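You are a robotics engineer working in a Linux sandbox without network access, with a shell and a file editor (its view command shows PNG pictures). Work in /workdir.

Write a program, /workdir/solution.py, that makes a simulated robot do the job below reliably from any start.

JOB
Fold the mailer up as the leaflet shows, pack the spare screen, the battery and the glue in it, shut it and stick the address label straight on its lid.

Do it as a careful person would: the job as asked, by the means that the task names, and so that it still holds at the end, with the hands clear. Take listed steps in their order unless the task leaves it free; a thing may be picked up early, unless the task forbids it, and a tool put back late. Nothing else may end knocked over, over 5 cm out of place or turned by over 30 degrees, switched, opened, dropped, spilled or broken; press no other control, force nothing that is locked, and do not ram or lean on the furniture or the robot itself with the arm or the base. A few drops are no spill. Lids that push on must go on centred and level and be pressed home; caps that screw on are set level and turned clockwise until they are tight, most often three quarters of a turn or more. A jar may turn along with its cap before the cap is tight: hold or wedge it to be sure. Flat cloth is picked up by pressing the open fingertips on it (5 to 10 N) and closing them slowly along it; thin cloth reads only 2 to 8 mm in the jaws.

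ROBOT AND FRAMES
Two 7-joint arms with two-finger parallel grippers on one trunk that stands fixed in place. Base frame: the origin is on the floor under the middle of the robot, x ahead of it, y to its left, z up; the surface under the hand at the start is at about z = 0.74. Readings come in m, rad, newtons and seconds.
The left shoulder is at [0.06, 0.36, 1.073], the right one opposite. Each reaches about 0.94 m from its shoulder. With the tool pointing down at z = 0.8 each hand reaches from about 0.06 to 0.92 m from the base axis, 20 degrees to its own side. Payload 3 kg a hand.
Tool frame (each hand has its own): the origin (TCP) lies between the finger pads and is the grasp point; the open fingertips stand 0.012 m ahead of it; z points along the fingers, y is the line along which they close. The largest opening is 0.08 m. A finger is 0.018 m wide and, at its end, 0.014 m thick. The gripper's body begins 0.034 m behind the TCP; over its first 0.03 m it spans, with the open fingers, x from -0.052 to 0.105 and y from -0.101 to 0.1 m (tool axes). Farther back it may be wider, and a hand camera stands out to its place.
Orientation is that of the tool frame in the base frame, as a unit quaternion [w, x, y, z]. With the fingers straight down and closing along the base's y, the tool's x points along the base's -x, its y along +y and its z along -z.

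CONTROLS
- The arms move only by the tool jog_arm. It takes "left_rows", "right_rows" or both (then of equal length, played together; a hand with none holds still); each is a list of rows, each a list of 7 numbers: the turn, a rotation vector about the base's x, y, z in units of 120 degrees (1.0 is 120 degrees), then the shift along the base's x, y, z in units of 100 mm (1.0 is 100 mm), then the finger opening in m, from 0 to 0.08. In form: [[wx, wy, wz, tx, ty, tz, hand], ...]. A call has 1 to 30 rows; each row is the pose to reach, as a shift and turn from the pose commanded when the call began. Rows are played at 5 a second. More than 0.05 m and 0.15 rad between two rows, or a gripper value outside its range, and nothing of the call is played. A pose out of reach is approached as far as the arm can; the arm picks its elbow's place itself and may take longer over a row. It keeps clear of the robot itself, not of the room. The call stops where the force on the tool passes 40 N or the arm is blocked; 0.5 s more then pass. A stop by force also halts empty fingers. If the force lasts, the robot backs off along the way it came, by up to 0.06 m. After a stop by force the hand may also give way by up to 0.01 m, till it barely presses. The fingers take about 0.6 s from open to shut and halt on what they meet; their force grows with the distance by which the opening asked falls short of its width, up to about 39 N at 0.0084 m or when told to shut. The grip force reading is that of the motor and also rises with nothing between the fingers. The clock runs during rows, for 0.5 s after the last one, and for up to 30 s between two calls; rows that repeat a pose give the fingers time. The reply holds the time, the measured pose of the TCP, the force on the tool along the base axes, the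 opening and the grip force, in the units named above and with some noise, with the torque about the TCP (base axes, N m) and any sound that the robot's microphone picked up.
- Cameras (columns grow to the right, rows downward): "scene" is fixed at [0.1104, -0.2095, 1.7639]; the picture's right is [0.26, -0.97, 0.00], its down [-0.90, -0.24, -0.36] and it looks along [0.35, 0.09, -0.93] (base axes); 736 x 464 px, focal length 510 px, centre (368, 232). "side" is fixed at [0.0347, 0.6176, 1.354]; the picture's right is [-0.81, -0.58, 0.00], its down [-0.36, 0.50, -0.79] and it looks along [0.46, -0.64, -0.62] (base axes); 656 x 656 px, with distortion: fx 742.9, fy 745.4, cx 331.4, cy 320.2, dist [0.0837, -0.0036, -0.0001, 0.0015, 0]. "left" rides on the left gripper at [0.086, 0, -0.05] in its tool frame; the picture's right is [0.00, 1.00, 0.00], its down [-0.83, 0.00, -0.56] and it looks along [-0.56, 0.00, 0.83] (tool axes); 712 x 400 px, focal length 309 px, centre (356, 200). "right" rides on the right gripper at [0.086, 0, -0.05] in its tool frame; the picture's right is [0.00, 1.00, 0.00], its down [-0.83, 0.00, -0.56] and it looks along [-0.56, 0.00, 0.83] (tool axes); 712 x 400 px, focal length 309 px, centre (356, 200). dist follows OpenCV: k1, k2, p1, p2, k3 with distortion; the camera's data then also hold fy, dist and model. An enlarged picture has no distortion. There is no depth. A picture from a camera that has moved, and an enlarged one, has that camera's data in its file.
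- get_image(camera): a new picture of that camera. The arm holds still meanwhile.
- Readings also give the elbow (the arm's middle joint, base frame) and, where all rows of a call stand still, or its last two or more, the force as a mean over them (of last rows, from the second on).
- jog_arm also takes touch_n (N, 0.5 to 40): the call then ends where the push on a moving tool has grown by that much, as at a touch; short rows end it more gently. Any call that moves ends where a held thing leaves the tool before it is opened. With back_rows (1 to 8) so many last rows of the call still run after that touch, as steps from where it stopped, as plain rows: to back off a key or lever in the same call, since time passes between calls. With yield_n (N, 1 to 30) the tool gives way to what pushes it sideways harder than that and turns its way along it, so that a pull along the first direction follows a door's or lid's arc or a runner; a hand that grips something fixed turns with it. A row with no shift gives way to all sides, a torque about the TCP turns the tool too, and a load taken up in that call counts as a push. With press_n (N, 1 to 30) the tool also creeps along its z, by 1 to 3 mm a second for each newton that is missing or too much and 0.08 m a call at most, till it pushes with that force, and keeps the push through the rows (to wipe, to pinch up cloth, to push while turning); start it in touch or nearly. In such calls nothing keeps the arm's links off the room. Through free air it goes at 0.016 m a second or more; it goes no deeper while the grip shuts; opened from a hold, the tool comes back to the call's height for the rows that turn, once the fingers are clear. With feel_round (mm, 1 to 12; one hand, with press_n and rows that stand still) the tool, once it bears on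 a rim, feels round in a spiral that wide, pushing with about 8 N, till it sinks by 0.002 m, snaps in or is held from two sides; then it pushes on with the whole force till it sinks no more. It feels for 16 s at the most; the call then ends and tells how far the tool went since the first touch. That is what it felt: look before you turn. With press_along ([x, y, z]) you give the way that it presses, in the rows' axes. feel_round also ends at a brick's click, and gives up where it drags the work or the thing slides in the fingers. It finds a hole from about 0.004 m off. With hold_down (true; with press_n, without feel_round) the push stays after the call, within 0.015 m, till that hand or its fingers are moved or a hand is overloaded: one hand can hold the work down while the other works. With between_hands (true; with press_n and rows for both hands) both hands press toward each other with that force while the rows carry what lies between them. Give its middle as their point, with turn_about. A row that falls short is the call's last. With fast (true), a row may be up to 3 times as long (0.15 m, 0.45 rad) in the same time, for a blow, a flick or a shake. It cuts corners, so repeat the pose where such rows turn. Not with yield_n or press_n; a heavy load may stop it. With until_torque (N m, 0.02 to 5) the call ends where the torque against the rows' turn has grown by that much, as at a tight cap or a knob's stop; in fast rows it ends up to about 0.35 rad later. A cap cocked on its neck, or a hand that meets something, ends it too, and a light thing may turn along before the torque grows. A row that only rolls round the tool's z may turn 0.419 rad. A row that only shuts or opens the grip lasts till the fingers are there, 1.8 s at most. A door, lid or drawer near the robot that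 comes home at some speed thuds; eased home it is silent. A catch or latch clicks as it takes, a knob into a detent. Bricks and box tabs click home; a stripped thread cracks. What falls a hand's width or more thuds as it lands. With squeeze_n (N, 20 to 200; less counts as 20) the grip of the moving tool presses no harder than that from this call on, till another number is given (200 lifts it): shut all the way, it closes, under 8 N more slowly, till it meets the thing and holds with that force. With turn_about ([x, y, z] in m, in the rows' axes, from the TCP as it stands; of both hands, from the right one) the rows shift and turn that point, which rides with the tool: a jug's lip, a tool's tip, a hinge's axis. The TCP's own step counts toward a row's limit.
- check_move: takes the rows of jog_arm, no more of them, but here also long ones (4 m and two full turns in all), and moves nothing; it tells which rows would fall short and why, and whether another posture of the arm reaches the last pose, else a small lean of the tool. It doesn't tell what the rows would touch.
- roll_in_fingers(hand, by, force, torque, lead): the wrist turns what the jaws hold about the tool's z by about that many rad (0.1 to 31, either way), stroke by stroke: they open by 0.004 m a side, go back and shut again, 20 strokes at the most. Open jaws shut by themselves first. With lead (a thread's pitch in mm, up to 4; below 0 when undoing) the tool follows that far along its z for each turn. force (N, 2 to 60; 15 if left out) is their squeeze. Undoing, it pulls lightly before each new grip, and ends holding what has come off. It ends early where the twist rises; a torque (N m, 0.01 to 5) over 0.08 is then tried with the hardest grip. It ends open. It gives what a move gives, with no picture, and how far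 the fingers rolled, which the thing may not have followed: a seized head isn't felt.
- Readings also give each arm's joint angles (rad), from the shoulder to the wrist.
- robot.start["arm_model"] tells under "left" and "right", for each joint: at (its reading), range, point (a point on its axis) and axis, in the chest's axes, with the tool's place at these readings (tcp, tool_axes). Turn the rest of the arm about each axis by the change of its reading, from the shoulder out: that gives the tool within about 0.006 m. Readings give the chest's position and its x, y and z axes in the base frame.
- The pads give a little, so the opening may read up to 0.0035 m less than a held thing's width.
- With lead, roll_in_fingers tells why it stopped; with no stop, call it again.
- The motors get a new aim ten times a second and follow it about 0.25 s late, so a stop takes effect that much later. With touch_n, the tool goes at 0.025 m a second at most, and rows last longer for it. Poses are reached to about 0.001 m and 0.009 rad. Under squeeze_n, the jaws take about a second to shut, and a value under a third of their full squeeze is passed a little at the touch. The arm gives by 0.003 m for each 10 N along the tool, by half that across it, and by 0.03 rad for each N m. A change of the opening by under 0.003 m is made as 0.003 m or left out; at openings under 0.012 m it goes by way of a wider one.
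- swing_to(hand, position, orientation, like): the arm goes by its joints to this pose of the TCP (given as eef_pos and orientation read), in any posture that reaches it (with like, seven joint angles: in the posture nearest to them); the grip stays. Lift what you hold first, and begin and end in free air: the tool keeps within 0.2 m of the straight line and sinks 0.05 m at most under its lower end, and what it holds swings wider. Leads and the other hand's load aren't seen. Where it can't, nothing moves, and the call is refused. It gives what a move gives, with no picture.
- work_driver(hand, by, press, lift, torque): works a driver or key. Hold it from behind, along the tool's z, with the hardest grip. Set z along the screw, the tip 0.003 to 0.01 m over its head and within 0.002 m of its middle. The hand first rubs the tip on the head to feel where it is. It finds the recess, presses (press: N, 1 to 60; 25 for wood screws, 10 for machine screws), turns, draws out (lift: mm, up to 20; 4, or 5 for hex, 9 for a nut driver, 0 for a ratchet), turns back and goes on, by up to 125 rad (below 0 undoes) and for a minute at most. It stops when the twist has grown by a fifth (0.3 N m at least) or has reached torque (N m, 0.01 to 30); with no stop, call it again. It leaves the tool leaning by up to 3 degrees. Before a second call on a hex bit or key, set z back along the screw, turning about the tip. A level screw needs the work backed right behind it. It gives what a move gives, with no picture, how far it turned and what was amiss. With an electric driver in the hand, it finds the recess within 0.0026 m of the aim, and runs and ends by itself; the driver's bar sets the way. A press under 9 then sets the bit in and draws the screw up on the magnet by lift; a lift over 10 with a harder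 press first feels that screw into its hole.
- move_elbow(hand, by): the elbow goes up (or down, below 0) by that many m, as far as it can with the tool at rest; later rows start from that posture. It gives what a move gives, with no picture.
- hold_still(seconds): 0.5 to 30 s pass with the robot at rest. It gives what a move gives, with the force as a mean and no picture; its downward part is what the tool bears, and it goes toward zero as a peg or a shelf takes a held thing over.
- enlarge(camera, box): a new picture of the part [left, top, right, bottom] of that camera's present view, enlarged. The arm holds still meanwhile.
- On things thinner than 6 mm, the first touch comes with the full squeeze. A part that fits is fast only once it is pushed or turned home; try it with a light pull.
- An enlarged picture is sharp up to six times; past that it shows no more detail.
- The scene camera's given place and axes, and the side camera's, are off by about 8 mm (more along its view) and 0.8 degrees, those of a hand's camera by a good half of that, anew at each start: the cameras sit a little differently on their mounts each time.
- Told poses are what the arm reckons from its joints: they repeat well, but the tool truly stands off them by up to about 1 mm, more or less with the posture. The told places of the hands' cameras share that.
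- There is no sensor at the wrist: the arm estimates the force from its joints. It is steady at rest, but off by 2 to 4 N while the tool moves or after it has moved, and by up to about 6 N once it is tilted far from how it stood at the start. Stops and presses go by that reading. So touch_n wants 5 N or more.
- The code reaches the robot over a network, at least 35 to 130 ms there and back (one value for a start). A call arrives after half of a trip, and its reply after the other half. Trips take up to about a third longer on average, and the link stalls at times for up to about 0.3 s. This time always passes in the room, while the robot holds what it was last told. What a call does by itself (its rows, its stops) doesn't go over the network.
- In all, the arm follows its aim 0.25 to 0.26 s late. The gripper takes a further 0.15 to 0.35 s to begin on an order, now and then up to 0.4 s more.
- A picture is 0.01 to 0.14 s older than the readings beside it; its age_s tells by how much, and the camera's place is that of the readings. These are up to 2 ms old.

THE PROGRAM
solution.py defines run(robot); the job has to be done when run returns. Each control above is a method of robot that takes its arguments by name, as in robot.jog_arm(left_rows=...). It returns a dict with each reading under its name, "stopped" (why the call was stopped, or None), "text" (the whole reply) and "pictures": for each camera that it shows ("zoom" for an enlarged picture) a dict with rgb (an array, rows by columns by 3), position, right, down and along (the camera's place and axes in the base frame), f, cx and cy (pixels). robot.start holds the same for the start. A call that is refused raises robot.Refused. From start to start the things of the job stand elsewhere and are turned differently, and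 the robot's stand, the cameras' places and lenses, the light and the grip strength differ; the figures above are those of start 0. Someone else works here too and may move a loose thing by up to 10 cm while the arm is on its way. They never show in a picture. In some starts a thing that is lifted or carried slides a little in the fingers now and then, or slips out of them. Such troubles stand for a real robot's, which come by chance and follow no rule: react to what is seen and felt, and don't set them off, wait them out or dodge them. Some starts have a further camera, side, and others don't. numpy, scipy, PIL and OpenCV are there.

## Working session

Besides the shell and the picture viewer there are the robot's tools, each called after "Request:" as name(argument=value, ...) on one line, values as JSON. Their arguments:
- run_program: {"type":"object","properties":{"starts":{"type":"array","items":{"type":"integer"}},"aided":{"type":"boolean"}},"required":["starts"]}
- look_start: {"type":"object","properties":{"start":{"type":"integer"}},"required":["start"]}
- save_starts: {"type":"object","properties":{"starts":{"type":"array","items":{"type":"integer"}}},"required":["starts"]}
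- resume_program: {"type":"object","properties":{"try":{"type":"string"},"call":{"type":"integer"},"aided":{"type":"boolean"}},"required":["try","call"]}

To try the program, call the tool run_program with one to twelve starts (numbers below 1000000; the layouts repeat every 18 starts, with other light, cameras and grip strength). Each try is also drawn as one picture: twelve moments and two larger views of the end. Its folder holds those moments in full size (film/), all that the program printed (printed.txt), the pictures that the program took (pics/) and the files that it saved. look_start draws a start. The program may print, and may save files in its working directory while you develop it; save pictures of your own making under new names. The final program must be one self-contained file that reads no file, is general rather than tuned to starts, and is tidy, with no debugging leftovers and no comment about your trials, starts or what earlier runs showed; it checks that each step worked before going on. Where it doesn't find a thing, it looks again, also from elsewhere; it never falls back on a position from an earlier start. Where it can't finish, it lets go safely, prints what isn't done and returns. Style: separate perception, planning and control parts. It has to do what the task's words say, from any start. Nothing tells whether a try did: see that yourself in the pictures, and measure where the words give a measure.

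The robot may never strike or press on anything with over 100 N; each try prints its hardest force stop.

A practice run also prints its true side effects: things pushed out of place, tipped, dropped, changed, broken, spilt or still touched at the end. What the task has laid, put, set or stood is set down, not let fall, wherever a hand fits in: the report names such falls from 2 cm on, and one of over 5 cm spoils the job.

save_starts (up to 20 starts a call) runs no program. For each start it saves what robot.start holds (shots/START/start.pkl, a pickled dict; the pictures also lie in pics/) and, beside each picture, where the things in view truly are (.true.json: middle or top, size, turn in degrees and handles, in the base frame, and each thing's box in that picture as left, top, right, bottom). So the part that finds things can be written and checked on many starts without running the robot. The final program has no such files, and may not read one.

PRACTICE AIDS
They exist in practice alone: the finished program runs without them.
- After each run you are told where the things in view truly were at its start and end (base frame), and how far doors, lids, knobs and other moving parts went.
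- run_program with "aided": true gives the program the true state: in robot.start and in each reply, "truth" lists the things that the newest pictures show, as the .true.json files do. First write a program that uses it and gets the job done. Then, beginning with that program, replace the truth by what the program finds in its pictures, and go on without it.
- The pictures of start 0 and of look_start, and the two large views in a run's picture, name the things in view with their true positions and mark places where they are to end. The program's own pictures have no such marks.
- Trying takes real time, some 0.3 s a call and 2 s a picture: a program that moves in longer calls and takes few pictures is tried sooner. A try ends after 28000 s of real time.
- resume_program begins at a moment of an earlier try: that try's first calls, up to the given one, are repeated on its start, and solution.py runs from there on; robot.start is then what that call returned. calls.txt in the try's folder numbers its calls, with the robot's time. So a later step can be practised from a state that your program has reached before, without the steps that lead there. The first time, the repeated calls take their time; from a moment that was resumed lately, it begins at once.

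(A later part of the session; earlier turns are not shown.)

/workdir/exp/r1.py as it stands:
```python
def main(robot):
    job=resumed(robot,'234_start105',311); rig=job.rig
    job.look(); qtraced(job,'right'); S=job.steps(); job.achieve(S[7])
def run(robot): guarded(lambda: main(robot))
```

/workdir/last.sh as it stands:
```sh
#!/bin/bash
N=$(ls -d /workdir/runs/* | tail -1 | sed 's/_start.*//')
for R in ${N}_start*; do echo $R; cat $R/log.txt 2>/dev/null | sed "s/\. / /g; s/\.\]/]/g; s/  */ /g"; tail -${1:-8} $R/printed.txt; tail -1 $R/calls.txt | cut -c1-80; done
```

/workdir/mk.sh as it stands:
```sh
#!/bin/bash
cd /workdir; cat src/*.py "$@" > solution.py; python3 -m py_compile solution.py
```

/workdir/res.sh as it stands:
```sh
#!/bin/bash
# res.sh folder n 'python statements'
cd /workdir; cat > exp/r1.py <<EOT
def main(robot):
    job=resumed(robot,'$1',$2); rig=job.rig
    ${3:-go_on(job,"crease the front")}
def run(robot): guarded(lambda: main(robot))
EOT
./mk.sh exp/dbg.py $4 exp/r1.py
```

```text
start 122: the program ran to its end; ended at 1537 s after 717 calls; force stops 1, the hardest at 40 N; side effects: none; picture: runs/237_start122/film.png
truly, at the start (base frame, m): mailer middle [0.449, 0.106, 0.741], turned -86.0 degrees; spare screen middle [0.583, 0.398, 0.748], turned -55.0 degrees; mailer inside top [0.453, 0.106, 0.743], turned -86.0 degrees; battery middle [0.48, 0.523, 0.748], turned -6.0 degrees; glue middle [0.7, 0.265, 0.749], turned -145.0 degrees; address label middle [0.588, -0.326, 0.815], turned -82.0 degrees; mailer right lid wing middle [0.616, 0.017, 0.741], turned to 0.0 degrees (shut 90.0, open 0.0); mailer tuck flap middle [0.686, 0.123, 0.741], turned to -0.0 degrees (shut 90.0, open 0.0); mailer right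 back ear middle [0.536, 0.005, 0.741], turned to 0.0 degrees (shut 90.0, open 0.0); mailer lid middle [0.61, 0.117, 0.741], turned to -0.0 degrees (shut 90.0, open 0.0); mailer back wall middle [0.53, 0.112, 0.741], turned to -0.0 degrees (shut 90.0, open 0.0); mailer left inner wall middle [0.435, 0.297, 0.741], turned to -0.0 degrees (shut 90.0, open 0.0); mailer right outer wall middle [0.457, -0.015, 0.741], turned to -0.0 degrees (shut 90.0, open 0.0); mailer right wall top middle [0.46, -0.051, 0.741], turned to -0.0 degrees (shut 90.0, open 0.0); mailer leaflet middle [0.918, 0.17, 0.873], turned -76.0 degrees; mailer right inner wall middle [0.463, -0.086, 0.741], turned to -0.0 degrees (shut 90.0, open 0.0)
truly, at the end (base frame, m): mailer middle [0.492, 0.045, 0.741], turned -94.0 degrees; spare screen middle [0.493, 0.045, 0.751], turned -93.0 degrees; mailer inside top [0.496, 0.044, 0.743], turned -94.0 degrees; battery middle [0.494, 0.043, 0.767], turned -94.0 degrees; glue middle [0.495, 0.042, 0.784], turned -94.0 degrees; address label middle [0.588, -0.326, 0.815], turned -82.0 degrees; mailer tuck flap middle [0.439, 0.048, 0.873], turned to 22.6 degrees (shut 90.0, open 0.0); mailer left lid wing middle [0.495, 0.121, 0.817], turned to 90.7 degrees (shut 90.0, open 0.0); mailer left wall top middle [0.498, 0.13, 0.807], turned to 89.5 degrees (shut 90.0, open 0.0); mailer lid middle [0.504, 0.044, 0.836], turned to 51.3 degrees (shut 90.0, open 0.0); mailer left front ear middle [0.47, 0.131, 0.772], turned to 89.4 degrees (shut 90.0, open 0.0); mailer left outer wall middle [0.498, 0.133, 0.774], turned to 89.6 degrees (shut 90.0, open 0.0); mailer left inner wall middle [0.497, 0.126, 0.775], turned to 89.8 degrees (shut 90.0, open 0.0);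 mailer left back ear middle [0.525, 0.128, 0.772], turned to 89.4 degrees (shut 90.0, open 0.0); mailer right lid wing middle [0.485, -0.032, 0.817], turned to 90.7 degrees (shut 90.0, open 0.0); mailer right wall top middle [0.487, -0.04, 0.807], turned to 90.0 degrees (shut 90.0, open 0.0)
truly, parts that move: mailer right lid wing turns from 90 (shut) to 0 (open) degrees: 0 at the start, 0 to 152.8 on the way, 90.7 at the end; mailer tuck flap turns from 90 (shut) to 0 (open) degrees: -0 at the start, -0 to 109.1 on the way, 22.6 at the end; mailer right back ear turns from 90 (shut) to 0 (open) degrees: 0 at the start, -41.3 to 143.8 on the way, 89.4 at the end; mailer lid turns from 90 (shut) to 0 (open) degrees: -0 at the start, -104.7 to 90.7 on the way, 51.3 at the end; mailer back wall turns from 90 (shut) to 0 (open) degrees: -0 at the start, -0 to 151.4 on the way, 90.2 at the end; mailer left inner wall turns from 90 (shut) to 0 (open) degrees: -0 at the start, -0 to 135.9 on the way, 89.8 at the end; mailer right outer wall turns from 90 (shut) to 0 (open) degrees: -0 at the start, -0.1 to 90.5 on the way, 89.6 at the end; mailer right wall top turns from 90 (shut) to 0 (open) degrees: -0 at the start, -0.9 to 92.4 on the way, 90 at the end
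Drawing back, as a move was cut short: out of reach
Drawing back, as a move was cut short: out of reach
Drawing back, as a move was cut short: out of reach
Drawing back, as a move was cut short: out of reach
Drawing back, as a move was cut short: out of reach
Drawing back, as a move was cut short: out of reach
Drawing back, as a move was cut short: out of reach
Drawing back, as a move was cut short: out of reach
Drawing back, as a move was cut short: out of reach
Drawing back, as a move was cut short: out of reach
Drawing back, as a move was cut short: out of reach
Drawing back, as a move was cut short: out of reach
Giving up, as the mailer could not be brought to its place
Not done: shut the lid, put the label on the lid, press the label on

start 123: the program ran to its end; ended at 1358 s after 627 calls; force stops 0; side effects: none; picture: runs/237_start123/film.png
truly, at the start (base frame, m): mailer middle [0.611, 0.008, 0.741], turned 71.0 degrees; spare screen middle [0.547, 0.543, 0.748], turned -43.0 degrees; mailer inside top [0.607, 0.01, 0.743], turned 71.0 degrees; battery middle [0.781, 0.216, 0.748], turned -11.0 degrees; glue middle [0.699, 0.396, 0.749], turned -160.0 degrees; address label middle [0.588, -0.315, 0.815], turned -112.0 degrees; mailer left front ear middle [0.651, -0.118, 0.741], turned to -0.0 degrees (shut 90.0, open 0.0); mailer left wall top middle [0.559, -0.14, 0.741], turned to -0.0 degrees (shut 90.0, open 0.0); mailer left outer wall middle [0.571, -0.106, 0.741], turned to -0.0 degrees (shut 90.0, open 0.0); mailer left inner wall middle [0.547, -0.172, 0.741], turned to -0.0 degrees (shut 90.0, open 0.0); label feeder middle [0.625, -0.33, 0.777], turned -112.0 degrees; mailer front wall middle [0.687, -0.019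, 0.741], turned to 0.0 degrees (shut 90.0, open 0.0); mailer left back ear middle [0.5, -0.065, 0.741], turned to 0.0 degrees (shut 90.0, open 0.0); mailer right lid wing middle [0.493, 0.157, 0.741], turned to 0.0 degrees (shut 90.0, open 0.0); mailer back wall middle [0.534, 0.036, 0.741], turned to -0.0 degrees (shut 90.0, open 0.0); mailer right back ear middle [0.571, 0.135, 0.741], turned to 0.0 degrees (shut 90.0, open 0.0)
truly, at the end (base frame, m): mailer middle [0.506, 0.063, 0.741], turned -92.0 degrees; spare screen middle [0.507, 0.068, 0.751], turned -93.0 degrees; mailer inside top [0.51, 0.063, 0.743], turned -92.0 degrees; battery middle [0.508, 0.065, 0.767], turned -92.0 degrees; glue middle [0.508, 0.062, 0.784], turned -93.0 degrees; address label middle [0.504, 0.066, 0.806], turned -93.0 degrees; mailer left wall top middle [0.509, 0.149, 0.806], turned to 90.6 degrees (shut 90.0, open 0.0); mailer left front ear middle [0.481, 0.149, 0.773], turned to 89.4 degrees (shut 90.0, open 0.0); mailer left lid wing middle [0.511, 0.14, 0.781], turned to 90.3 degrees (shut 90.0, open 0.0); mailer left outer wall middle [0.509, 0.152, 0.774], turned to 89.6 degrees (shut 90.0, open 0.0); mailer left inner wall middle [0.509, 0.145, 0.775], turned to 88.8 degrees (shut 90.0, open 0.0); mailer left back ear middle [0.536, 0.147, 0.772], turned to 89.4 degrees (shut 90.0, open 0.0); mailer lid middle [0.506, 0.063, 0.804], turned to 91.5 degrees (shut 90.0, open 0.0); label feeder middle [0.624, -0.33, 0.777], turned -112.0 degrees; mailer front wall middle [0.456, 0.065, 0.774], turned to 89.2 degrees (shut 90.0, open 0.0); mailer tuck flap middle [0.459, 0.065, 0.773], turned to 88.1 degrees (shut 90.0, open 0.0)
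truly, parts that move: mailer left front ear turns from 90 (shut) to 0 (open) degrees: -0 at the start, -57.1 to 153.6 on the way, 89.4 at the end; mailer left wall top turns from 90 (shut) to 0 (open) degrees: -0 at the start, -1.2 to 94.1 on the way, 90.6 at the end; mailer left outer wall turns from 90 (shut) to 0 (open) degrees: -0 at the start, -0.1 to 90.4 on the way, 89.6 at the end; mailer left inner wall turns from 90 (shut) to 0 (open) degrees: -0 at the start, -0 to 140.7 on the way, 88.8 at the end; mailer front wall turns from 90 (shut) to 0 (open) degrees: 0 at the start, 0 to 148.4 on the way, 89.2 at the end; mailer left back ear turns from 90 (shut) to 0 (open) degrees: 0 at the start, -39.5 to 152.7 on the way, 89.4 at the end; mailer right lid wing turns from 90 (shut) to 0 (open) degrees: 0 at the start, 0 to 155 on the way, 92.2 at the end; mailer back wall turns from 90 (shut) to 0 (open) degrees: -0 at the start, -0 to 150.9 on the way, 91.2 at the end
The mailer is folded, packed, shut and labelled.

start 124: the program ran to its end; ended at 1427 s after 673 calls; force stops 0; side effects: none; picture: runs/237_start124/film.png
truly, at the start (base frame, m): mailer middle [0.447, -0.078, 0.741], turned -98.0 degrees; spare screen middle [0.583, 0.297, 0.748], turned 4.0 degrees; mailer inside top [0.451, -0.078, 0.743], turned -98.0 degrees; battery middle [0.446, 0.33, 0.748], turned 143.0 degrees; glue middle [0.721, 0.075, 0.749], turned 79.0 degrees; address label middle [0.511, -0.395, 0.815], turned -121.0 degrees; mailer right lid wing middle [0.592, -0.201, 0.741], turned to 0.0 degrees (shut 90.0, open 0.0); mailer right back ear middle [0.511, -0.194, 0.741], turned to 0.0 degrees (shut 90.0, open 0.0); mailer lid middle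 [0.607, -0.101, 0.741], turned to -0.0 degrees (shut 90.0, open 0.0); mailer tuck flap middle [0.682, -0.112, 0.741], turned to -0.0 degrees (shut 90.0, open 0.0); mailer back wall middle [0.528, -0.089, 0.741], turned to -0.0 degrees (shut 90.0, open 0.0); label feeder middle [0.545, -0.416, 0.777], turned -121.0 degrees; mailer right outer wall middle [0.43, -0.197, 0.741], turned to -0.0 degrees (shut 90.0, open 0.0); mailer right wall top middle [0.424, -0.233, 0.741], turned to -0.0 degrees (shut 90.0, open 0.0); mailer left inner wall middle [0.475, 0.112, 0.741], turned to -0.0 degrees (shut 90.0, open 0.0); mailer right inner wall middle [0.419, -0.267, 0.741], turned to -0.0 degrees (shut 90.0, open 0.0)
truly, at the end (base frame, m): mailer middle [0.488, 0.017, 0.741], turned -91.0 degrees; spare screen middle [0.489, 0.019, 0.751], turned -90.0 degrees; mailer inside top [0.492, 0.017, 0.743], turned -91.0 degrees; battery middle [0.491, 0.017, 0.767], turned 90.0 degrees; glue middle [0.49, 0.015, 0.784], turned 89.0 degrees; address label middle [0.489, 0.021, 0.806], turned -92.0 degrees; mailer left wall top middle [0.489, 0.102, 0.807], turned to 89.1 degrees (shut 90.0, open 0.0); mailer right wall top middle [0.486, -0.068, 0.807], turned to 89.2 degrees (shut 90.0, open 0.0); mailer left outer wall middle [0.489, 0.106, 0.774], turned to 89.6 degrees (shut 90.0, open 0.0); mailer left lid wing middle [0.491, 0.094, 0.781], turned to 89.6 degrees (shut 90.0, open 0.0); mailer left front ear middle [0.461, 0.103, 0.773], turned to 89.4 degrees (shut 90.0, open 0.0); label feeder middle [0.545, -0.416, 0.777], turned -121.0 degrees; mailer left inner wall middle [0.489, 0.099, 0.775], turned to 90.3 degrees (shut 90.0, open 0.0); mailer left back ear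 middle [0.516, 0.102, 0.772], turned to 89.4 degrees (shut 90.0, open 0.0); mailer right outer wall middle [0.486, -0.071, 0.774], turned to 89.6 degrees (shut 90.0, open 0.0); mailer right lid wing middle [0.488, -0.06, 0.781], turned to 89.5 degrees (shut 90.0, open 0.0)
truly, parts that move: mailer right lid wing turns from 90 (shut) to 0 (open) degrees: 0 at the start, 0 to 153.4 on the way, 89.5 at the end; mailer right back ear turns from 90 (shut) to 0 (open) degrees: 0 at the start, -42.1 to 143 on the way, 89.4 at the end; mailer lid turns from 90 (shut) to 0 (open) degrees: -0 at the start, -104.1 to 91.5 on the way, 91.5 at the end; mailer tuck flap turns from 90 (shut) to 0 (open) degrees: -0 at the start, -0 to 114.2 on the way, 88.1 at the end; mailer back wall turns from 90 (shut) to 0 (open) degrees: -0 at the start, -0.1 to 151.6 on the way, 91.2 at the end; mailer right outer wall turns from 90 (shut) to 0 (open) degrees: -0 at the start, -0.1 to 90.5 on the way, 89.6 at the end; mailer right wall top turns from 90 (shut) to 0 (open) degrees: -0 at the start, -0.9 to 91.2 on the way, 89.2 at the end; mailer left inner wall turns from 90 (shut) to 0 (open) degrees: -0 at the start, -0 to 140.5 on the way, 90.3 at the end
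The mailer is folded, packed, shut and labelled.

start 125: the program ran to its end; ended at 1361 s after 648 calls; force stops 0; side effects: none; picture: runs/237_start125/film.png
truly, at the start (base frame, m): mailer middle [0.612, -0.018, 0.741], turned 143.0 degrees; spare screen middle [0.541, 0.242, 0.748], turned -32.0 degrees; mailer inside top [0.61, -0.022, 0.743], turned 143.0 degrees; battery middle [0.493, 0.343, 0.748], turned -179.0 degrees; glue middle [0.694, 0.16, 0.749], turned 12.0 degrees; address label middle [0.722, -0.404, 0.815], turned -76.0 degrees; mailer left lid wing middle [0.596, -0.207, 0.741], turned to 0.0 degrees (shut 90.0, open 0.0); mailer tuck flap middle [0.469, -0.208, 0.741], turned to -0.0 degrees (shut 90.0, open 0.0); mailer lid middle [0.515, -0.147, 0.741], turned to -0.0 degrees (shut 90.0, open 0.0); mailer left back ear middle [0.649, -0.146, 0.741], turned to 0.0 degrees (shut 90.0, open 0.0); mailer back wall middle [0.563, -0.083, 0.741], turned to -0.0 degrees (shut 90.0, open 0.0); mailer right lid wing middle [0.435, -0.086, 0.741], turned to 0.0 degrees (shut 90.0, open 0.0); mailer left outer wall middle [0.709, -0.091, 0.741], turned to -0.0 degrees (shut 90.0, open 0.0); mailer left wall top middle [0.737, -0.113, 0.741], turned to -0.0 degrees (shut 90.0, open 0.0); mailer right back ear middle [0.479, -0.018, 0.741], turned to 0.0 degrees (shut 90.0, open 0.0); label feeder middle [0.761, -0.394, 0.777], turned -76.0 degrees
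truly, at the end (base frame, m): mailer middle [0.487, 0.02, 0.741], turned -91.0 degrees; spare screen middle [0.487, 0.023, 0.751], turned -91.0 degrees; mailer inside top [0.491, 0.02, 0.743], turned -91.0 degrees; battery middle [0.488, 0.022, 0.767], turned 89.0 degrees; glue middle [0.489, 0.019, 0.784], turned -91.0 degrees; address label middle [0.488, 0.022, 0.806], turned -91.0 degrees; mailer left wall top middle [0.488, 0.105, 0.807], turned to 90.3 degrees (shut 90.0, open 0.0); mailer right wall top middle [0.486, -0.065, 0.806], turned to 91.6 degrees (shut 90.0, open 0.0); mailer left outer wall middle [0.488, 0.108, 0.774], turned to 89.6 degrees (shut 90.0, open 0.0); mailer left lid wing middle [0.49, 0.096, 0.781], turned to 91.2 degrees (shut 90.0, open 0.0); mailer left front ear middle [0.46, 0.105, 0.773], turned to 89.4 degrees (shut 90.0, open 0.0); mailer left inner wall middle [0.488, 0.101, 0.775], turned to 89.1 degrees (shut 90.0, open 0.0); mailer left back ear middle [0.515, 0.105, 0.772], turned to 89.4 degrees (shut 90.0, open 0.0); mailer right outer wall middle [0.486, -0.069, 0.774], turned to 89.6 degrees (shut 90.0, open 0.0); mailer right lid wing middle [0.488, -0.057, 0.781], turned to 89.4 degrees (shut 90.0, open 0.0); mailer right front ear middle [0.458, -0.065, 0.773], turned to 89.4 degrees (shut 90.0, open 0.0)
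truly, parts that move: mailer left lid wing turns from 90 (shut) to 0 (open) degrees: 0 at the start, 0 to 154.6 on the way, 91.2 at the end; mailer tuck flap turns from 90 (shut) to 0 (open) degrees: -0 at the start, -0.1 to 113.1 on the way, 88.1 at the end; mailer lid turns from 90 (shut) to 0 (open) degrees: -0 at the start, -104.4 to 91.5 on the way, 91.5 at the end; mailer left back ear turns from 90 (shut) to 0 (open) degrees: 0 at the start, -40.6 to 151.7 on the way, 89.4 at the end; mailer back wall turns from 90 (shut) to 0 (open) degrees: -0 at the start, -0 to 151.2 on the way, 91.2 at the end; mailer right lid wing turns from 90 (shut) to 0 (open) degrees: 0 at the start, 0 to 151.9 on the way, 89.4 at the end; mailer left outer wall turns from 90 (shut) to 0 (open) degrees: -0 at the start, -0.3 to 90.5 on the way, 89.6 at the end; mailer left wall top turns from 90 (shut) to 0 (open) degrees: -0 at the start, -0.8 to 92.5 on the way, 90.3 at the end
The mailer is folded, packed, shut and labelled.

start 126: the program ran to its end; ended at 1327 s after 626 calls; force stops 0; side effects: none; picture: runs/237_start126/film.png
truly, at the start (base frame, m): mailer middle [0.383, -0.259, 0.741], turned -79.0 degrees; spare screen middle [0.617, 0.084, 0.748], turned 152.0 degrees; mailer inside top [0.387, -0.258, 0.743], turned -79.0 degrees; battery middle [0.368, 0.312, 0.748], turned -76.0 degrees; glue middle [0.512, 0.228, 0.749], turned -170.0 degrees; address label middle [0.559, -0.475, 0.815], turned -72.0 degrees; mailer back wall middle [0.463, -0.243, 0.741], turned to -0.0 degrees (shut 90.0, open 0.0); mailer right back ear middle [0.482, -0.348, 0.741], turned to 0.0 degrees (shut 90.0, open 0.0); mailer right lid wing middle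 [0.56, -0.327, 0.741], turned to 0.0 degrees (shut 90.0, open 0.0); mailer lid middle [0.542, -0.228, 0.741], turned to -0.0 degrees (shut 90.0, open 0.0); mailer right outer wall middle [0.406, -0.378, 0.741], turned to -0.0 degrees (shut 90.0, open 0.0); mailer right wall top middle [0.413, -0.413, 0.741], turned to -0.0 degrees (shut 90.0, open 0.0); label feeder middle [0.598, -0.463, 0.777], turned -72.0 degrees; mailer left back ear middle [0.441, -0.139, 0.741], turned to 0.0 degrees (shut 90.0, open 0.0); mailer right inner wall middle [0.419, -0.447, 0.741], turned to -0.0 degrees (shut 90.0, open 0.0); mailer front wall middle [0.303, -0.274, 0.741], turned to 0.0 degrees (shut 90.0, open 0.0)
truly, at the end (base frame, m): mailer middle [0.48, 0.021, 0.741], turned -90.0 degrees; spare screen middle [0.479, 0.022, 0.751], turned 90.0 degrees; mailer inside top [0.484, 0.021, 0.743], turned -90.0 degrees; battery middle [0.481, 0.019, 0.767], turned -90.0 degrees; glue middle [0.48, 0.019, 0.784], turned 90.0 degrees; address label middle [0.479, 0.018, 0.806], turned -92.0 degrees; mailer left wall top middle [0.48, 0.106, 0.807], turned to 89.8 degrees (shut 90.0, open 0.0); mailer right wall top middle [0.48, -0.065, 0.806], turned to 90.6 degrees (shut 90.0, open 0.0); mailer left lid wing middle [0.482, 0.098, 0.781], turned to 89.3 degrees (shut 90.0, open 0.0); mailer left outer wall middle [0.48, 0.109, 0.774], turned to 89.6 degrees (shut 90.0, open 0.0); mailer left front ear middle [0.452, 0.106, 0.773], turned to 89.4 degrees (shut 90.0, open 0.0); mailer left inner wall middle [0.48, 0.102, 0.775], turned to 89.5 degrees (shut 90.0, open 0.0); mailer left back ear middle [0.507, 0.106, 0.772], turned to 89.4 degrees (shut 90.0, open 0.0); mailer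 right outer wall middle [0.479, -0.068, 0.774], turned to 89.6 degrees (shut 90.0, open 0.0); mailer right lid wing middle [0.482, -0.056, 0.781], turned to 90.9 degrees (shut 90.0, open 0.0); mailer right front ear middle [0.452, -0.064, 0.773], turned to 89.4 degrees (shut 90.0, open 0.0)
truly, parts that move: mailer back wall turns from 90 (shut) to 0 (open) degrees: -0 at the start, -0 to 149.4 on the way, 91.2 at the end; mailer right back ear turns from 90 (shut) to 0 (open) degrees: 0 at the start, -33 to 144 on the way, 89.4 at the end; mailer right lid wing turns from 90 (shut) to 0 (open) degrees: 0 at the start, 0 to 152.2 on the way, 90.9 at the end; mailer lid turns from 90 (shut) to 0 (open) degrees: -0 at the start, -104.1 to 91.5 on the way, 91.5 at the end; mailer right outer wall turns from 90 (shut) to 0 (open) degrees: -0 at the start, -0.1 to 90.5 on the way, 89.6 at the end; mailer right wall top turns from 90 (shut) to 0 (open) degrees: -0 at the start, -1.3 to 93 on the way, 90.6 at the end; mailer left back ear turns from 90 (shut) to 0 (open) degrees: 0 at the start, -33 to 146.9 on the way, 89.4 at the end; mailer right inner wall turns from 90 (shut) to 0 (open) degrees: -0 at the start, -0 to 140 on the way, 88.8 at the end
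The mailer is folded, packed, shut and labelled.

start 127: the program ran to its end; ended at 1483 s after 700 calls; force stops 0; side effects: none; picture: runs/237_start127/film.png
truly, at the start (base frame, m): mailer middle [0.484, -0.069, 0.741], turned -106.0 degrees; spare screen middle [0.687, 0.115, 0.748], turned 41.0 degrees; mailer inside top [0.488, -0.07, 0.743], turned -106.0 degrees; battery middle [0.476, 0.242, 0.748], turned 47.0 degrees; glue middle [0.771, 0.228, 0.749], turned 178.0 degrees; address label middle [0.508, -0.504, 0.815], turned -70.0 degrees; mailer right inner wall middle [0.43, -0.253, 0.741], turned to -0.0 degrees (shut 90.0, open 0.0); mailer right back ear middle [0.531, -0.194, 0.741], turned to 0.0 degrees (shut 90.0, open 0.0); mailer right wall top middle [0.44, -0.219, 0.741], turned to -0.0 degrees (shut 90.0, open 0.0); mailer right lid wing middle [0.61, -0.211, 0.741], turned to 0.0 degrees (shut 90.0, open 0.0); label feeder middle [0.546, -0.49, 0.777], turned -70.0 degrees; mailer right outer wall middle [0.45, -0.185, 0.741], turned to -0.0 degrees (shut 90.0, open 0.0); mailer right front ear middle [0.377, -0.148, 0.741], turned to -0.0 degrees (shut 90.0, open 0.0); mailer back wall middle [0.562, -0.092, 0.741], turned to -0.0 degrees (shut 90.0, open 0.0); mailer lid middle [0.639, -0.115, 0.741], turned to -0.0 degrees (shut 90.0, open 0.0); mailer tuck flap middle [0.712, -0.136, 0.741], turned to -0.0 degrees (shut 90.0, open 0.0)
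truly, at the end (base frame, m): mailer middle [0.493, 0.019, 0.741], turned -91.0 degrees; spare screen middle [0.494, 0.023, 0.751], turned 90.0 degrees; mailer inside top [0.497, 0.019, 0.743], turned -91.0 degrees; battery middle [0.495, 0.021, 0.767], turned 89.0 degrees; glue middle [0.495, 0.019, 0.784], turned 89.0 degrees; address label middle [0.492, 0.021, 0.806], turned -92.0 degrees; mailer left wall top middle [0.495, 0.105, 0.807], turned to 89.5 degrees (shut 90.0, open 0.0); mailer right wall top middle [0.491, -0.066, 0.807], turned to 90.4 degrees (shut 90.0, open 0.0); mailer left outer wall middle [0.495, 0.108, 0.774], turned to 89.6 degrees (shut 90.0, open 0.0); mailer left front ear middle [0.467, 0.105, 0.773], turned to 89.4 degrees (shut 90.0, open 0.0); mailer left lid wing middle [0.496, 0.096, 0.781], turned to 89.8 degrees (shut 90.0, open 0.0); mailer left inner wall middle [0.494, 0.101, 0.775], turned to 89.9 degrees (shut 90.0, open 0.0); mailer left back ear middle [0.521, 0.104, 0.772], turned to 89.4 degrees (shut 90.0, open 0.0); mailer right outer wall middle [0.491, -0.069, 0.774], turned to 89.6 degrees (shut 90.0, open 0.0); mailer right front ear middle [0.463, -0.065, 0.773], turned to 89.4 degrees (shut 90.0, open 0.0); mailer right lid wing middle [0.493, -0.057, 0.781], turned to 91.0 degrees (shut 90.0, open 0.0)
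truly, parts that move: mailer right inner wall turns from 90 (shut) to 0 (open) degrees: -0 at the start, -0 to 140.2 on the way, 89 at the end; mailer right back ear turns from 90 (shut) to 0 (open) degrees: 0 at the start, -39.7 to 142.4 on the way, 89.4 at the end; mailer right wall top turns from 90 (shut) to 0 (open) degrees: -0 at the start, -1 to 92.5 on the way, 90.4 at the end; mailer right lid wing turns from 90 (shut) to 0 (open) degrees: 0 at the start, 0 to 153.6 on the way, 91 at the end; mailer right outer wall turns from 90 (shut) to 0 (open) degrees: -0 at the start, -0.1 to 90.4 on the way, 89.6 at the end; mailer right front ear turns from 90 (shut) to 0 (open) degrees: -0 at the start, -42.6 to 154.2 on the way, 89.4 at the end; mailer back wall turns from 90 (shut) to 0 (open) degrees: -0 at the start, -0 to 151 on the way, 91.2 at the end; mailer lid turns from 90 (shut) to 0 (open) degrees: -0 at the start, -103.7 to 91.5 on the way, 91.5 at the end
The mailer is folded, packed, shut and labelled.
```

```bash
cd /workdir && python3 exp/brief2.py | cut -c1-420
```

```text
== 237_start116 {#77 look 466,-154,-29 s0.97 err -1,-4,0  |F3 lim(0.06, 'lq4#32')}; {#124 look 450,-32,1 s0.97 err 1,-4,-0  |F3 lim(0.09, 'rq4#107')}; {#231 look 437,7,-90 s0.95 err 0,-4,-0 B=77 Lfe=-31(-32) Lbe=93(90) Rfe=-1(-13) |F19 lim(0.01, 'lq6#222')}; AGAIN fold_wing right@446 | 3 laid [-2. -2.] -2.0 | The mailer is folded, packed, shut and labelled.
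== 237_start117  | 2 laid [1. 0.] 0.9 | The mailer is folded, packed, shut and labelled.
== 237_start118 AGAIN carry_by_corners@174 | 2 laid [-2. -0.] -2.1 | The mailer is folded, packed, shut and labelled.
== 237_start119 withdraw#501; AGAIN pack battery@513; #518 battery moved 57 | 2 laid [-0.  2.] -0.1 | The mailer is folded, packed, shut and labelled.
== 237_start120 {#441 look 489,23,-89 s0.93 err 4,0,0 LID=-64(-63) Lwing=93(89) |F19 in 0.00,0.00,0.00}; {#458 look 490,22,-89 s0.93 err 4,0,0 LID=-64(-63) Rwing=94(90) |F21 in 0.00,0.00,0.00} | 3 laid [-2. -0.] -0.0 | The mailer is folded, packed, shut and labelled.
== 237_start121 #39 spare screen moved 84; AGAIN fold_tuck@433; AGAIN carry_by_tuck@453; AGAIN fold_wing left@469; [STOP598 row 7 (left): passed its limit at 40 N ]; withdraw#598; AGAIN shut_lid@610 | 2 laid [-1.  2.] -0.6 | The mailer is folded, packed, shut and labelled.
== 237_start122 [STOP527 row 4 (right): passed its limit at 40 N]; {#547 look 494,45,-94 s0.89 err 2,-0,0 LID=52(51) T=61(23) Rwing=97(91) |F19}; AGAIN carry_by_tuck@547; #549 ["right hand out of reach, approached as far as the arm can: row 16 (row 16: the arm ; withdraw#549; #551 ["right hand out of reach, approached as far as the arm can: row 3 (row 3: the arm wo; {#561 look 494,45,-94 s0.90 err 2,-0,0 T=61(23) Rwi
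== 237_start123 AGAIN crease_linings@316 | 2 laid [-3. -1.] -1.0 | The mailer is folded, packed, shut and labelled.
== 237_start124  | 2 laid [-3.  2.] -0.3 | The mailer is folded, packed, shut and labelled.
== 237_start125 #21 spare screen moved 93 | 2 laid [-1.  2.] 0.0 | The mailer is folded, packed, shut and labelled.
== 237_start126  | 3 laid [ 3. -1.] -0.1 | The mailer is folded, packed, shut and labelled.
== 237_start127 #63 spare screen moved 95 | 2 laid [-1.  0.] -0.7 | The mailer is folded, packed, shut and labelled.
```

```bash
cd /workdir && grep -A14 "pack glue" runs/237_start122/log.txt | cut -c1-260; echo ------; grep -B2 -A22 "fold_tuck" runs/237_start121/log.txt | head -48 | cut -c1-220; echo -----; grep -A8 "shut_lid" runs/223_start103/log.txt | head -12 | cut -c1-220; sed -n 520,548p runs/237_start122/calls.txt | tr '\n' ';'
```

```text
#490 pack glue
#522 look 480,40,-91 s0.75 err 1,-1,-0 Rwing=96(91) |F7 in 0.13,0.11,0.73
#522 shut_lid
  #527 STOP stopped in row 4 (right hand): the force on the tool passed its limit at 40 N (the readings are from after the stop); the commande
#547 look 494,45,-94 s0.89 err 2,-0,0 LID=52(51) T=61(23) Rwing=97(91) |F19
#547 carry_by_tuck
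  #549 ["right hand out of reach, approached as far as the arm can: row 16 (row 16: the arm would meet the robot's body; short by 0.016 m and 0.07 rad)"]
#549 withdraw
  #551 ["right hand out of reach, approached as far as the arm can: row 3 (row 3: the arm would meet the robot's body; short by 0.015 m and 0.0 rad)"]
#561 look 494,45,-94 s0.90 err 2,-0,0 T=61(23) Rwing=97(91) |F7 lim(0.0, 'rq2#549')
#561 carry_by_tuck
  #563 ["right hand out of reach, approached as far as the arm can: row 16 (row 16: the arm would meet the robot's body; short by 0.015 m and 0.07 rad)"]
#563 withdraw
  #565 ["right hand out of reach, approached as far as the arm can: row 3 (row 3: the arm would meet the robot's body; short by 0.011 m and 0.0 rad)"]
#575 look 494,45,-94 s0.90 err 2,-0,0 T=60(23) Rwing=98(91) |F6 lim(0.0, 'rq2#563')
------
rim 88/91
#395 look 487,94,-89 s0.88 err 1,1,0 F=91(91) B=90 LID=0(0) Low=89(90) Ltop=90(88) Liw=90(91) Row=90(90) Rtop=90(86) Riw=90(93) Rbe=96(89) |F28
#395 fold_tuck
#415 look 488,98,-89 s0.94 err 3,2,0 LID=-66(-64) T=59(61) Rbe=96(89) |F18
#415 fold_wing left
#433 look 489,102,-88 s0.91 err 3,2,-0 LID=-45(-41) Lwing=39(38) Rbe=96(89) |F21
#433 fold_tuck
#453 look 490,106,-88 s0.94 err 3,2,-0 LID=-65(-62) T=60(61) Rbe=96(89) |F18
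#453 carry_by_tuck
#469 look 470,88,-90 s0.94 err 3,2,0 Rbe=96(89) |F4
#469 fold_wing left
#486 look 470,92,-89 s0.93 err 3,2,1 LID=-65(-62) Lwing=98(92) Rbe=96(89) |F18 in 0.00,0.00,0.00
#486 fold_wing right
#503 look 471,94,-89 s0.92 err 3,2,0 LID=-63(-61) Lwing=98(92) Rbe=96(89) Rwing=89(86) |F25 in 0.00,0.00,0.00
#503 pack spare screen
#533 look 472,95,-90 s0.74 err 3,2,0 Rbe=96(89) |F4 in 0.66,0.00,0.09
#533 pack battery
#563 look 472,95,-90 s0.75 err 3,2,0 Rbe=96(89) |F4 in 0.17,0.56,0.08
#563 pack glue
#593 look 472,95,-90 s0.75 err 3,2,0 Rbe=96(89) |F3 in 0.13,0.12,0.75
#593 shut_lid
  #598 STOP stopped in row 7 (left hand): the force on the tool passed its limit at 40 N (the readings are from after the stop); the commanded
#598 withdraw
#610 look 468,97,-89 s0.74 err 2,2,0 LID=5(7) T=68(70) Rbe=96(89) |F17
#610 shut_lid
  #615 STOP stopped in row 4 (left hand): the held thing left the tool; the commanded pose is now the measured one
#634 look 468,99,-89 s0.92 err 2,2,0 LID=86(92) T=89(88) Rbe=96(89) |F21
#634 stick_label
#634 peel_label
-----
#522 shut_lid
  #527 STOP stopped in row 7 (left hand): the force on the tool passed its limit at 40 N (the readings are from after the stop); the commanded
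#527 withdraw
#539 look 483,93,-88 s0.77 err 1,0,-0 LID=5(8) T=68(70) |F12
#539 shut_lid
#562 look 483,95,-88 s0.93 err 1,0,0 LID=86(92) T=89(88) |F21
#562 stick_label
#562 peel_label
laid [1. 0.] 0.4
#605 look 483,95,-88 s0.72 err 1,0,0 LID=86(92) |F15
laid [-0. -1.] 0.5
#605 press_label
520 1144.6 s get_image;521 1144.7 s get_image;522 1147.2 s jog_arm;523 1150.1 s jog_arm;524 1151.9 s jog_arm;525 1155.9 s jog_arm;526 1162.5 s jog_arm;527 1163.8 s jog_arm;528 1165.0 s jog_arm;529 1166.9 s jog_arm;530 1168.7 s jog_arm;531 1184.3 s hold_still;532 1186.3 s jog_arm;533 1187.8 s jog_arm;534 1190.6 s jog_arm;535 1192.0 s jog_arm;536 1207.7 s hold_still;537 1209.7 s jog_arm;538 1212.0 s jog_arm;539 1214.2 s swing_to;540 1216.5 s swing_to;541 1219.3 s jog_arm;542 1219.5 s get_image;543 1219.6 s get_image;544 1222.6 s jog_arm;545 1222.7 s get_image;546 1222.9 s get_image;547 1225.5 s jog_arm;548 1227.2 s jog_arm;
```

View /workdir/runs/237_start122/film.png

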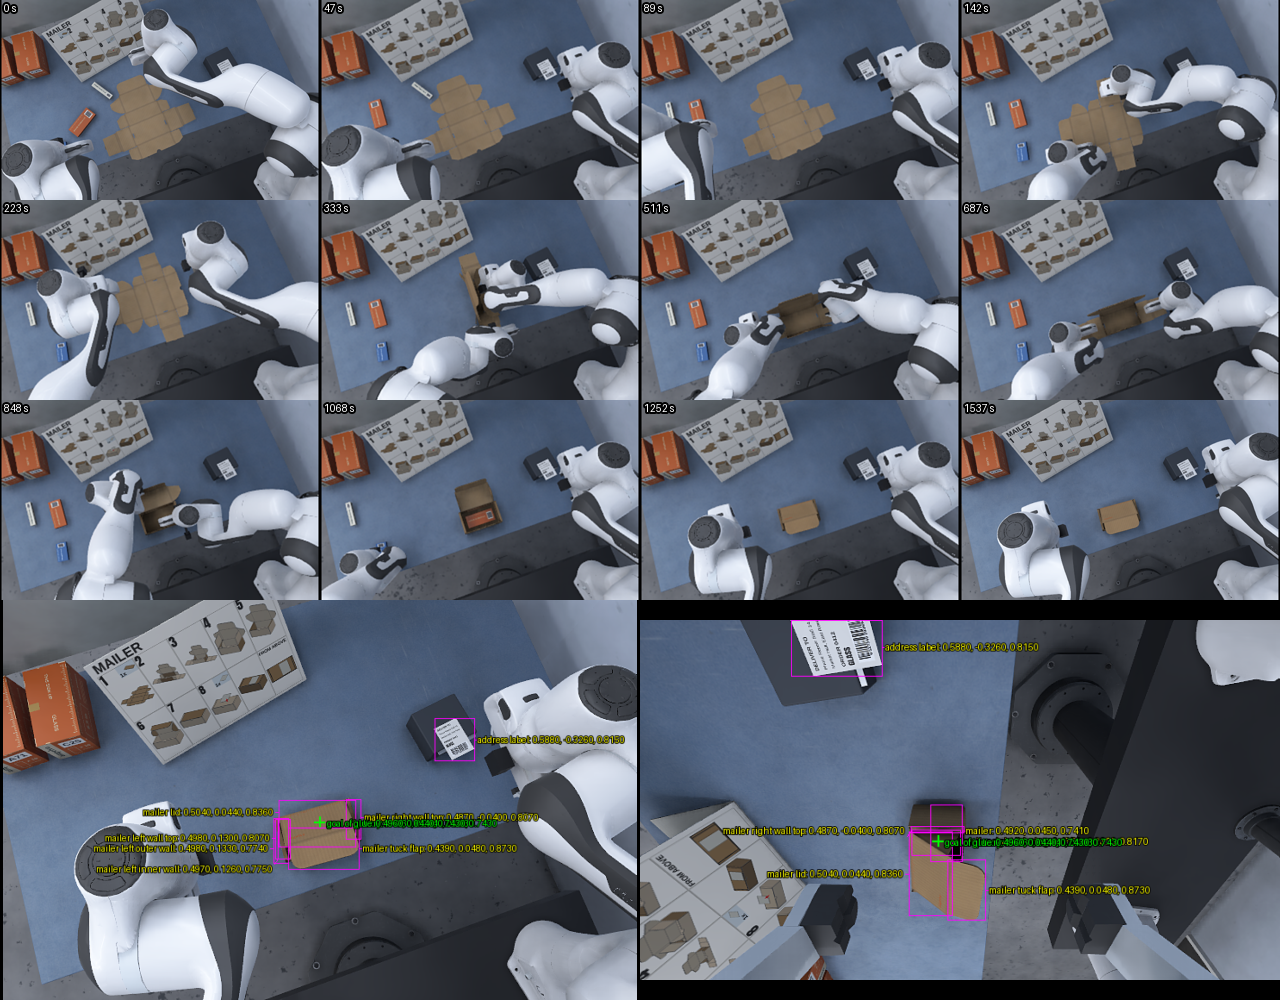

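```bash
cd /workdir && grep -B1 "fold_wing right" -A1 runs/223_start103/log.txt | cut -c1-200; grep -A1 "fold_wing" runs/237_start122/log.txt | cut -c1-200; ./res.sh 237_start122 522 "stepwise(job); job.attempt(job.shut_lid)"
```

```text
#415 look 485,91,-89 s0.94 err 2,1,0 LID=-67(-64) Lwing=94(90) |F17 in 0.00,0.00,0.00
#415 fold_wing right
#432 look 486,90,-88 s0.92 err 2,1,1 LID=-66(-64) Rwing=88(85) |F21 in 0.00,0.00,0.00
#390 fold_wing left
#408 look 479,42,-90 s0.94 err 1,-0,-0 LID=-66(-65) Lwing=93(91) |F22 in 0.00,0.00,0.00
#408 fold_wing right
#426 look 480,40,-90 s0.93 err 2,-1,-0 LID=-67(-65) Rwing=96(91) |F21 in 0.00,0.00,0.00
```

Request:
resume_program(try="237_start122", call=522, aided=true)

```text
start 122: the program ran to its end; ended at 1234 s after 55 calls; force stops 0; side effects: none; picture: runs/238_start122/film.png
truly, at the start (base frame, m): mailer middle [0.449, 0.106, 0.741], turned -86.0 degrees; spare screen middle [0.583, 0.398, 0.748], turned -55.0 degrees; mailer inside top [0.453, 0.106, 0.743], turned -86.0 degrees; battery middle [0.48, 0.523, 0.748], turned -6.0 degrees; glue middle [0.7, 0.265, 0.749], turned -145.0 degrees; address label middle [0.588, -0.326, 0.815], turned -82.0 degrees; mailer right lid wing middle [0.616, 0.017, 0.741], turned to 0.0 degrees (shut 90.0, open 0.0); mailer tuck flap middle [0.686, 0.123, 0.741], turned to -0.0 degrees (shut 90.0, open 0.0); mailer right back ear middle [0.536, 0.005, 0.741], turned to 0.0 degrees (shut 90.0, open 0.0); mailer lid middle [0.61, 0.117, 0.741], turned to -0.0 degrees (shut 90.0, open 0.0); mailer back wall middle [0.53, 0.112, 0.741], turned to -0.0 degrees (shut 90.0, open 0.0); mailer left inner wall middle [0.435, 0.297, 0.741], turned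 to -0.0 degrees (shut 90.0, open 0.0); mailer right outer wall middle [0.457, -0.015, 0.741], turned to -0.0 degrees (shut 90.0, open 0.0); mailer right wall top middle [0.46, -0.051, 0.741], turned to -0.0 degrees (shut 90.0, open 0.0); mailer leaflet middle [0.918, 0.17, 0.873], turned -76.0 degrees; mailer right inner wall middle [0.463, -0.086, 0.741], turned to -0.0 degrees (shut 90.0, open 0.0)
truly, at the end (base frame, m): mailer middle [0.48, 0.043, 0.741], turned -91.0 degrees; spare screen middle [0.48, 0.043, 0.751], turned -91.0 degrees; mailer inside top [0.484, 0.043, 0.743], turned -91.0 degrees; battery middle [0.481, 0.042, 0.767], turned -91.0 degrees; glue middle [0.482, 0.04, 0.784], turned -92.0 degrees; address label middle [0.588, -0.326, 0.815], turned -82.0 degrees; mailer lid middle [0.48, 0.043, 0.804], turned to 91.5 degrees (shut 90.0, open 0.0); mailer right wall top middle [0.478, -0.042, 0.807], turned to 90.3 degrees (shut 90.0, open 0.0); mailer tuck flap middle [0.433, 0.044, 0.773], turned to 88.1 degrees (shut 90.0, open 0.0); mailer front wall middle [0.43, 0.044, 0.774], turned to 89.2 degrees (shut 90.0, open 0.0); mailer left wall top middle [0.481, 0.128, 0.806], turned to 90.4 degrees (shut 90.0, open 0.0); mailer right outer wall middle [0.478, -0.046, 0.774], turned to 89.6 degrees (shut 90.0, open 0.0); mailer right lid wing middle [0.48, -0.034, 0.781], turned to 90.7 degrees (shut 90.0, open 0.0); mailer right inner wall middle [0.478, -0.039, 0.775], turned to 89.1 degrees (shut 90.0, open 0.0); mailer right front ear middle [0.45, -0.042, 0.773], turned to 89.6 degrees (shut 90.0, open 0.0); mailer right back ear middle [0.505, -0.043, 0.772], turned to 89.4 degrees (shut 90.0, open 0.0)
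truly, parts that move: mailer right lid wing turns from 90 (shut) to 0 (open) degrees: 0 at the start, 0 to 152.8 on the way, 90.7 at the end; mailer tuck flap turns from 90 (shut) to 0 (open) degrees: -0 at the start, -0 to 116.3 on the way, 88.1 at the end; mailer right back ear turns from 90 (shut) to 0 (open) degrees: 0 at the start, -41.3 to 143.8 on the way, 89.4 at the end; mailer lid turns from 90 (shut) to 0 (open) degrees: -0 at the start, -104.7 to 91.5 on the way, 91.5 at the end; mailer back wall turns from 90 (shut) to 0 (open) degrees: -0 at the start, -0 to 151.4 on the way, 91.1 at the end; mailer left inner wall turns from 90 (shut) to 0 (open) degrees: -0 at the start, -0 to 135.9 on the way, 87.8 at the end; mailer right outer wall turns from 90 (shut) to 0 (open) degrees: -0 at the start, -0.1 to 90.5 on the way, 89.6 at the end; mailer right wall top turns from 90 (shut) to 0 (open) degrees: -0 at the start, -0.9 to 92.4 on the way, 90.3 at the end
```

```bash
cd /workdir && ./last.sh | sed -E 's/ F~[-0-9]+//; s/ B~[-0-9]+//; s/ [LR](ow|top|iw|fe|be)=[-0-9]+//g' | cut -c1-200 | tail -36
```

```text
#541 l[ 5 83 172] re[1 0 4]F[ 0 -1 9]o59.5g0 box[-2 -2 1]y0t0 Lwing=91 Rwing=91 T=88 LID=-22 B=90 
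#542 l[ 5 76 171] re[1 0 4]F[ 0 -1 10]o59.5g0 box[-2 -2 1]y0t0 Lwing=91 Rwing=91 T=91 LID=-19 B=90 
#543 l[ 5 70 169] re[1 0 4]F[ 0 -1 10]o59.5g0 box[-2 -2 1]y0t0 Lwing=91 Rwing=91 T=91 LID=-15 B=90 
#544 l[ 5 63 167] re[1 0 4]F[ 1 -1 10]o59.5g0 box[-2 -2 1]y0t0 Lwing=91 Rwing=91 T=92 LID=-12 B=90 
#545 l[ 5 57 165] re[1 0 4]F[ 0 -1 9]o59.5g0 box[-2 -2 1]y0t0 Lwing=91 Rwing=91 T=93 LID=-8 B=90 
#546 l[ 5 51 162] re[1 0 4]F[ 0 -1 9]o59.5g0 box[-2 -2 1]y0t0 Lwing=91 Rwing=91 T=93 LID=-4 B=90 
#547 l[ 5 45 160] re[1 0 4]F[ 0 -1 10]o59.5g0 box[-2 -2 1]y0t0 Lwing=91 Rwing=91 T=94 B=90 
#548 l[ 5 39 158] re[1 0 4]F[ 0 -1 10]o59.5g0 box[-2 -2 1]y0t0 Lwing=91 Rwing=91 T=96 LID=3 B=90 
#549 l[ 5 34 154] re[1 0 4]F[ 0 -1 9]o59.5g0 box[-2 -2 1]y0t0 Lwing=91 Rwing=91 T=98 LID=6 B=90 
#550 l[ 5 29 151] re[1 0 4]F[ 0 -1 10]o59.5g0 box[-2 -2 1]y0t0 Lwing=91 Rwing=91 T=100 LID=10 B=90 
#551 l[ 5 24 147] re[1 0 4]F[ 0 -1 10]o59.5g0 box[-2 -2 1]y0t0 Lwing=91 Rwing=91 T=102 LID=14 B=90 
#552 l[ 5 19 144] re[1 0 4]F[ 0 -1 9]o59.5g0 box[-2 -2 1]y0t0 Lwing=91 Rwing=91 T=102 LID=17 B=90 
#553 l[ 5 15 139] re[1 0 4]F[ 0 -0 9]o59.5g0 box[-2 -2 1]y0t0 Lwing=91 Rwing=91 T=104 LID=21 B=90 
#554 l[ 5 11 135] re[1 0 4]F[ 0 -2 10]o59.5g0 box[-2 -2 1]y0t0 Lwing=91 Rwing=91 T=105 LID=25 B=90 
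#555 l[ 5 7 130] re[1 0 4]F[ 0 -1 9]o59.5g0 box[-2 -2 1]y0t0 Lwing=91 Rwing=91 T=108 LID=29 
#556 l[ 5 4 125] re[1 0 4]F[ 0 -1 9]o59.5g0 box[-2 -2 1]y0t0 Lwing=91 Rwing=91 T=108 LID=33 
#557 l[ 5 1 120] re[1 0 4]F[-0 -1 9]o59.5g0 box[-2 -2 1]y0t0 Lwing=91 Rwing=91 T=110 LID=37 
#558 l[ 5 -1 115] re[1 0 4]F[-0 -1 9]o59.5g0 box[-2 -2 1]y0t0 Lwing=91 Rwing=91 T=111 LID=40 
#559 l[ 5 -3 110] re[1 0 4]F[-0 -1 9]o59.5g0 box[-2 -2 1]y0t0 Lwing=91 Rwing=91 T=113 LID=44 
#560 l[ 5 -5 105] re[1 0 4]F[-0 -1 9]o59.5g0 box[-2 -2 1]y0t0 Lwing=91 Rwing=91 T=114 LID=48 F=90 
#561 l[ 5 -6 100] re[1 0 4]F[-0 -1 10]o59.5g0 box[-2 -2 1]y0t0 Lwing=91 Rwing=91 T=116 LID=51 F=90 
#562 l[ 5 -8 94] re[1 0 4]F[-0 -1 9]o59.5g0 box[-2 -2 1]y0t0 Lwing=91 Rwing=91 T=116 LID=54 F=90 
#563 l[ 5 -10 89] re[1 0 4]F[-0 -1 10]o59.5g0 box[-2 -2 1]y0t0 Lwing=91 Rwing=91 T=116 LID=58 F=90 
#564 l[ 5 -12 84] le[0 0 4]F[-2 -3 8]o49.4g3 re[1 0 4]F[-0 -1 9]o59.5g0 box[-2 -2 1]y0t0 Lwing=91 Rwing=91 T=116 LID=62 F=90 
#565 l[ 5 -15 85] le[-0 2 2]F[-2 1 6]o49.9g4 re[1 0 4]F[ 0 -1 9]o59.5g0 box[-2 -2 1]y0t0 Lwing=91 Rwing=91 T=114 LID=62 F=90 
#566 l[ 5 -18 76] le[0 1 6]F[-3 -2 13]o50.9g8 re[1 0 4]F[ 0 -1 9]o59.5g0 box[-2 -2 1]y0t0 Lwing=91 Rwing=91 T=111 LID=69 F=90 
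#567 l[ 5 -20 70] le[0 2 9]F[-5 -2 18]o51.7g12 re[1 0 4]F[ 0 -1 8]o59.5g0 box[-2 -2 1]y0t0 Lwing=91 Rwing=91 T=108 LID=74 F=90 
#568 l[ 5 -20 67] le[0 2 8]F[-3 -3 17]o52.8g11 re[1 0 4]F[ 0 -1 8]o59.5g0 box[-2 -2 1]y0t0 Lwing=91 Rwing=91 T=102 LID=80 F=90 
#570 l[ 5 -22 80] re[1 0 4]F[ 0 -2 10]o59.5g0 box[-2 -1 1]y0t0 Lwing=91 Rwing=91 T=100 LID=78 F=90 
#571 l[ 5 -22 125] re[1 0 4]F[ 1 -1 10]o59.5g0 box[-3 -1 1]y0t0 Rwing=91 T=100 LID=78 F=90 
#572 l[ 5 -26 125] re[1 1 4]F[ 0 -2 10]o59.5g0 box[-3 -1 1]y0t0 Rwing=91 T=100 LID=78 F=90 
#573 l[ 5 -26 95] re[1 1 4]F[ 1 -2 10]o59.5g0 box[-3 -1 1]y0t0 Lwing=91 Rwing=91 T=100 LID=78 F=90 
#574 l[ 5 -26 70] re[1 1 4]F[ 0 -2 10]o59.5g0 box[-3 -1 1]y0t0 Lwing=91 Rwing=91 T=92 LID=88 F=90 
#575 l[ 5 -26 62] le[-0 -0 3]F[-2 -1 7]o0.0g24 re[1 1 4]F[ 0 -1 9]o59.5g0 box[-3 -1 1]y0t0 Rwing=91 T=88 LID=92 B=91 F=90 
#577 l[ 5 -26 120] r[137 0 120] box[-3 -1 1]y0t0 Rwing=91 T=88 LID=92 F=89 
577 1234.2 s jog_arm
```

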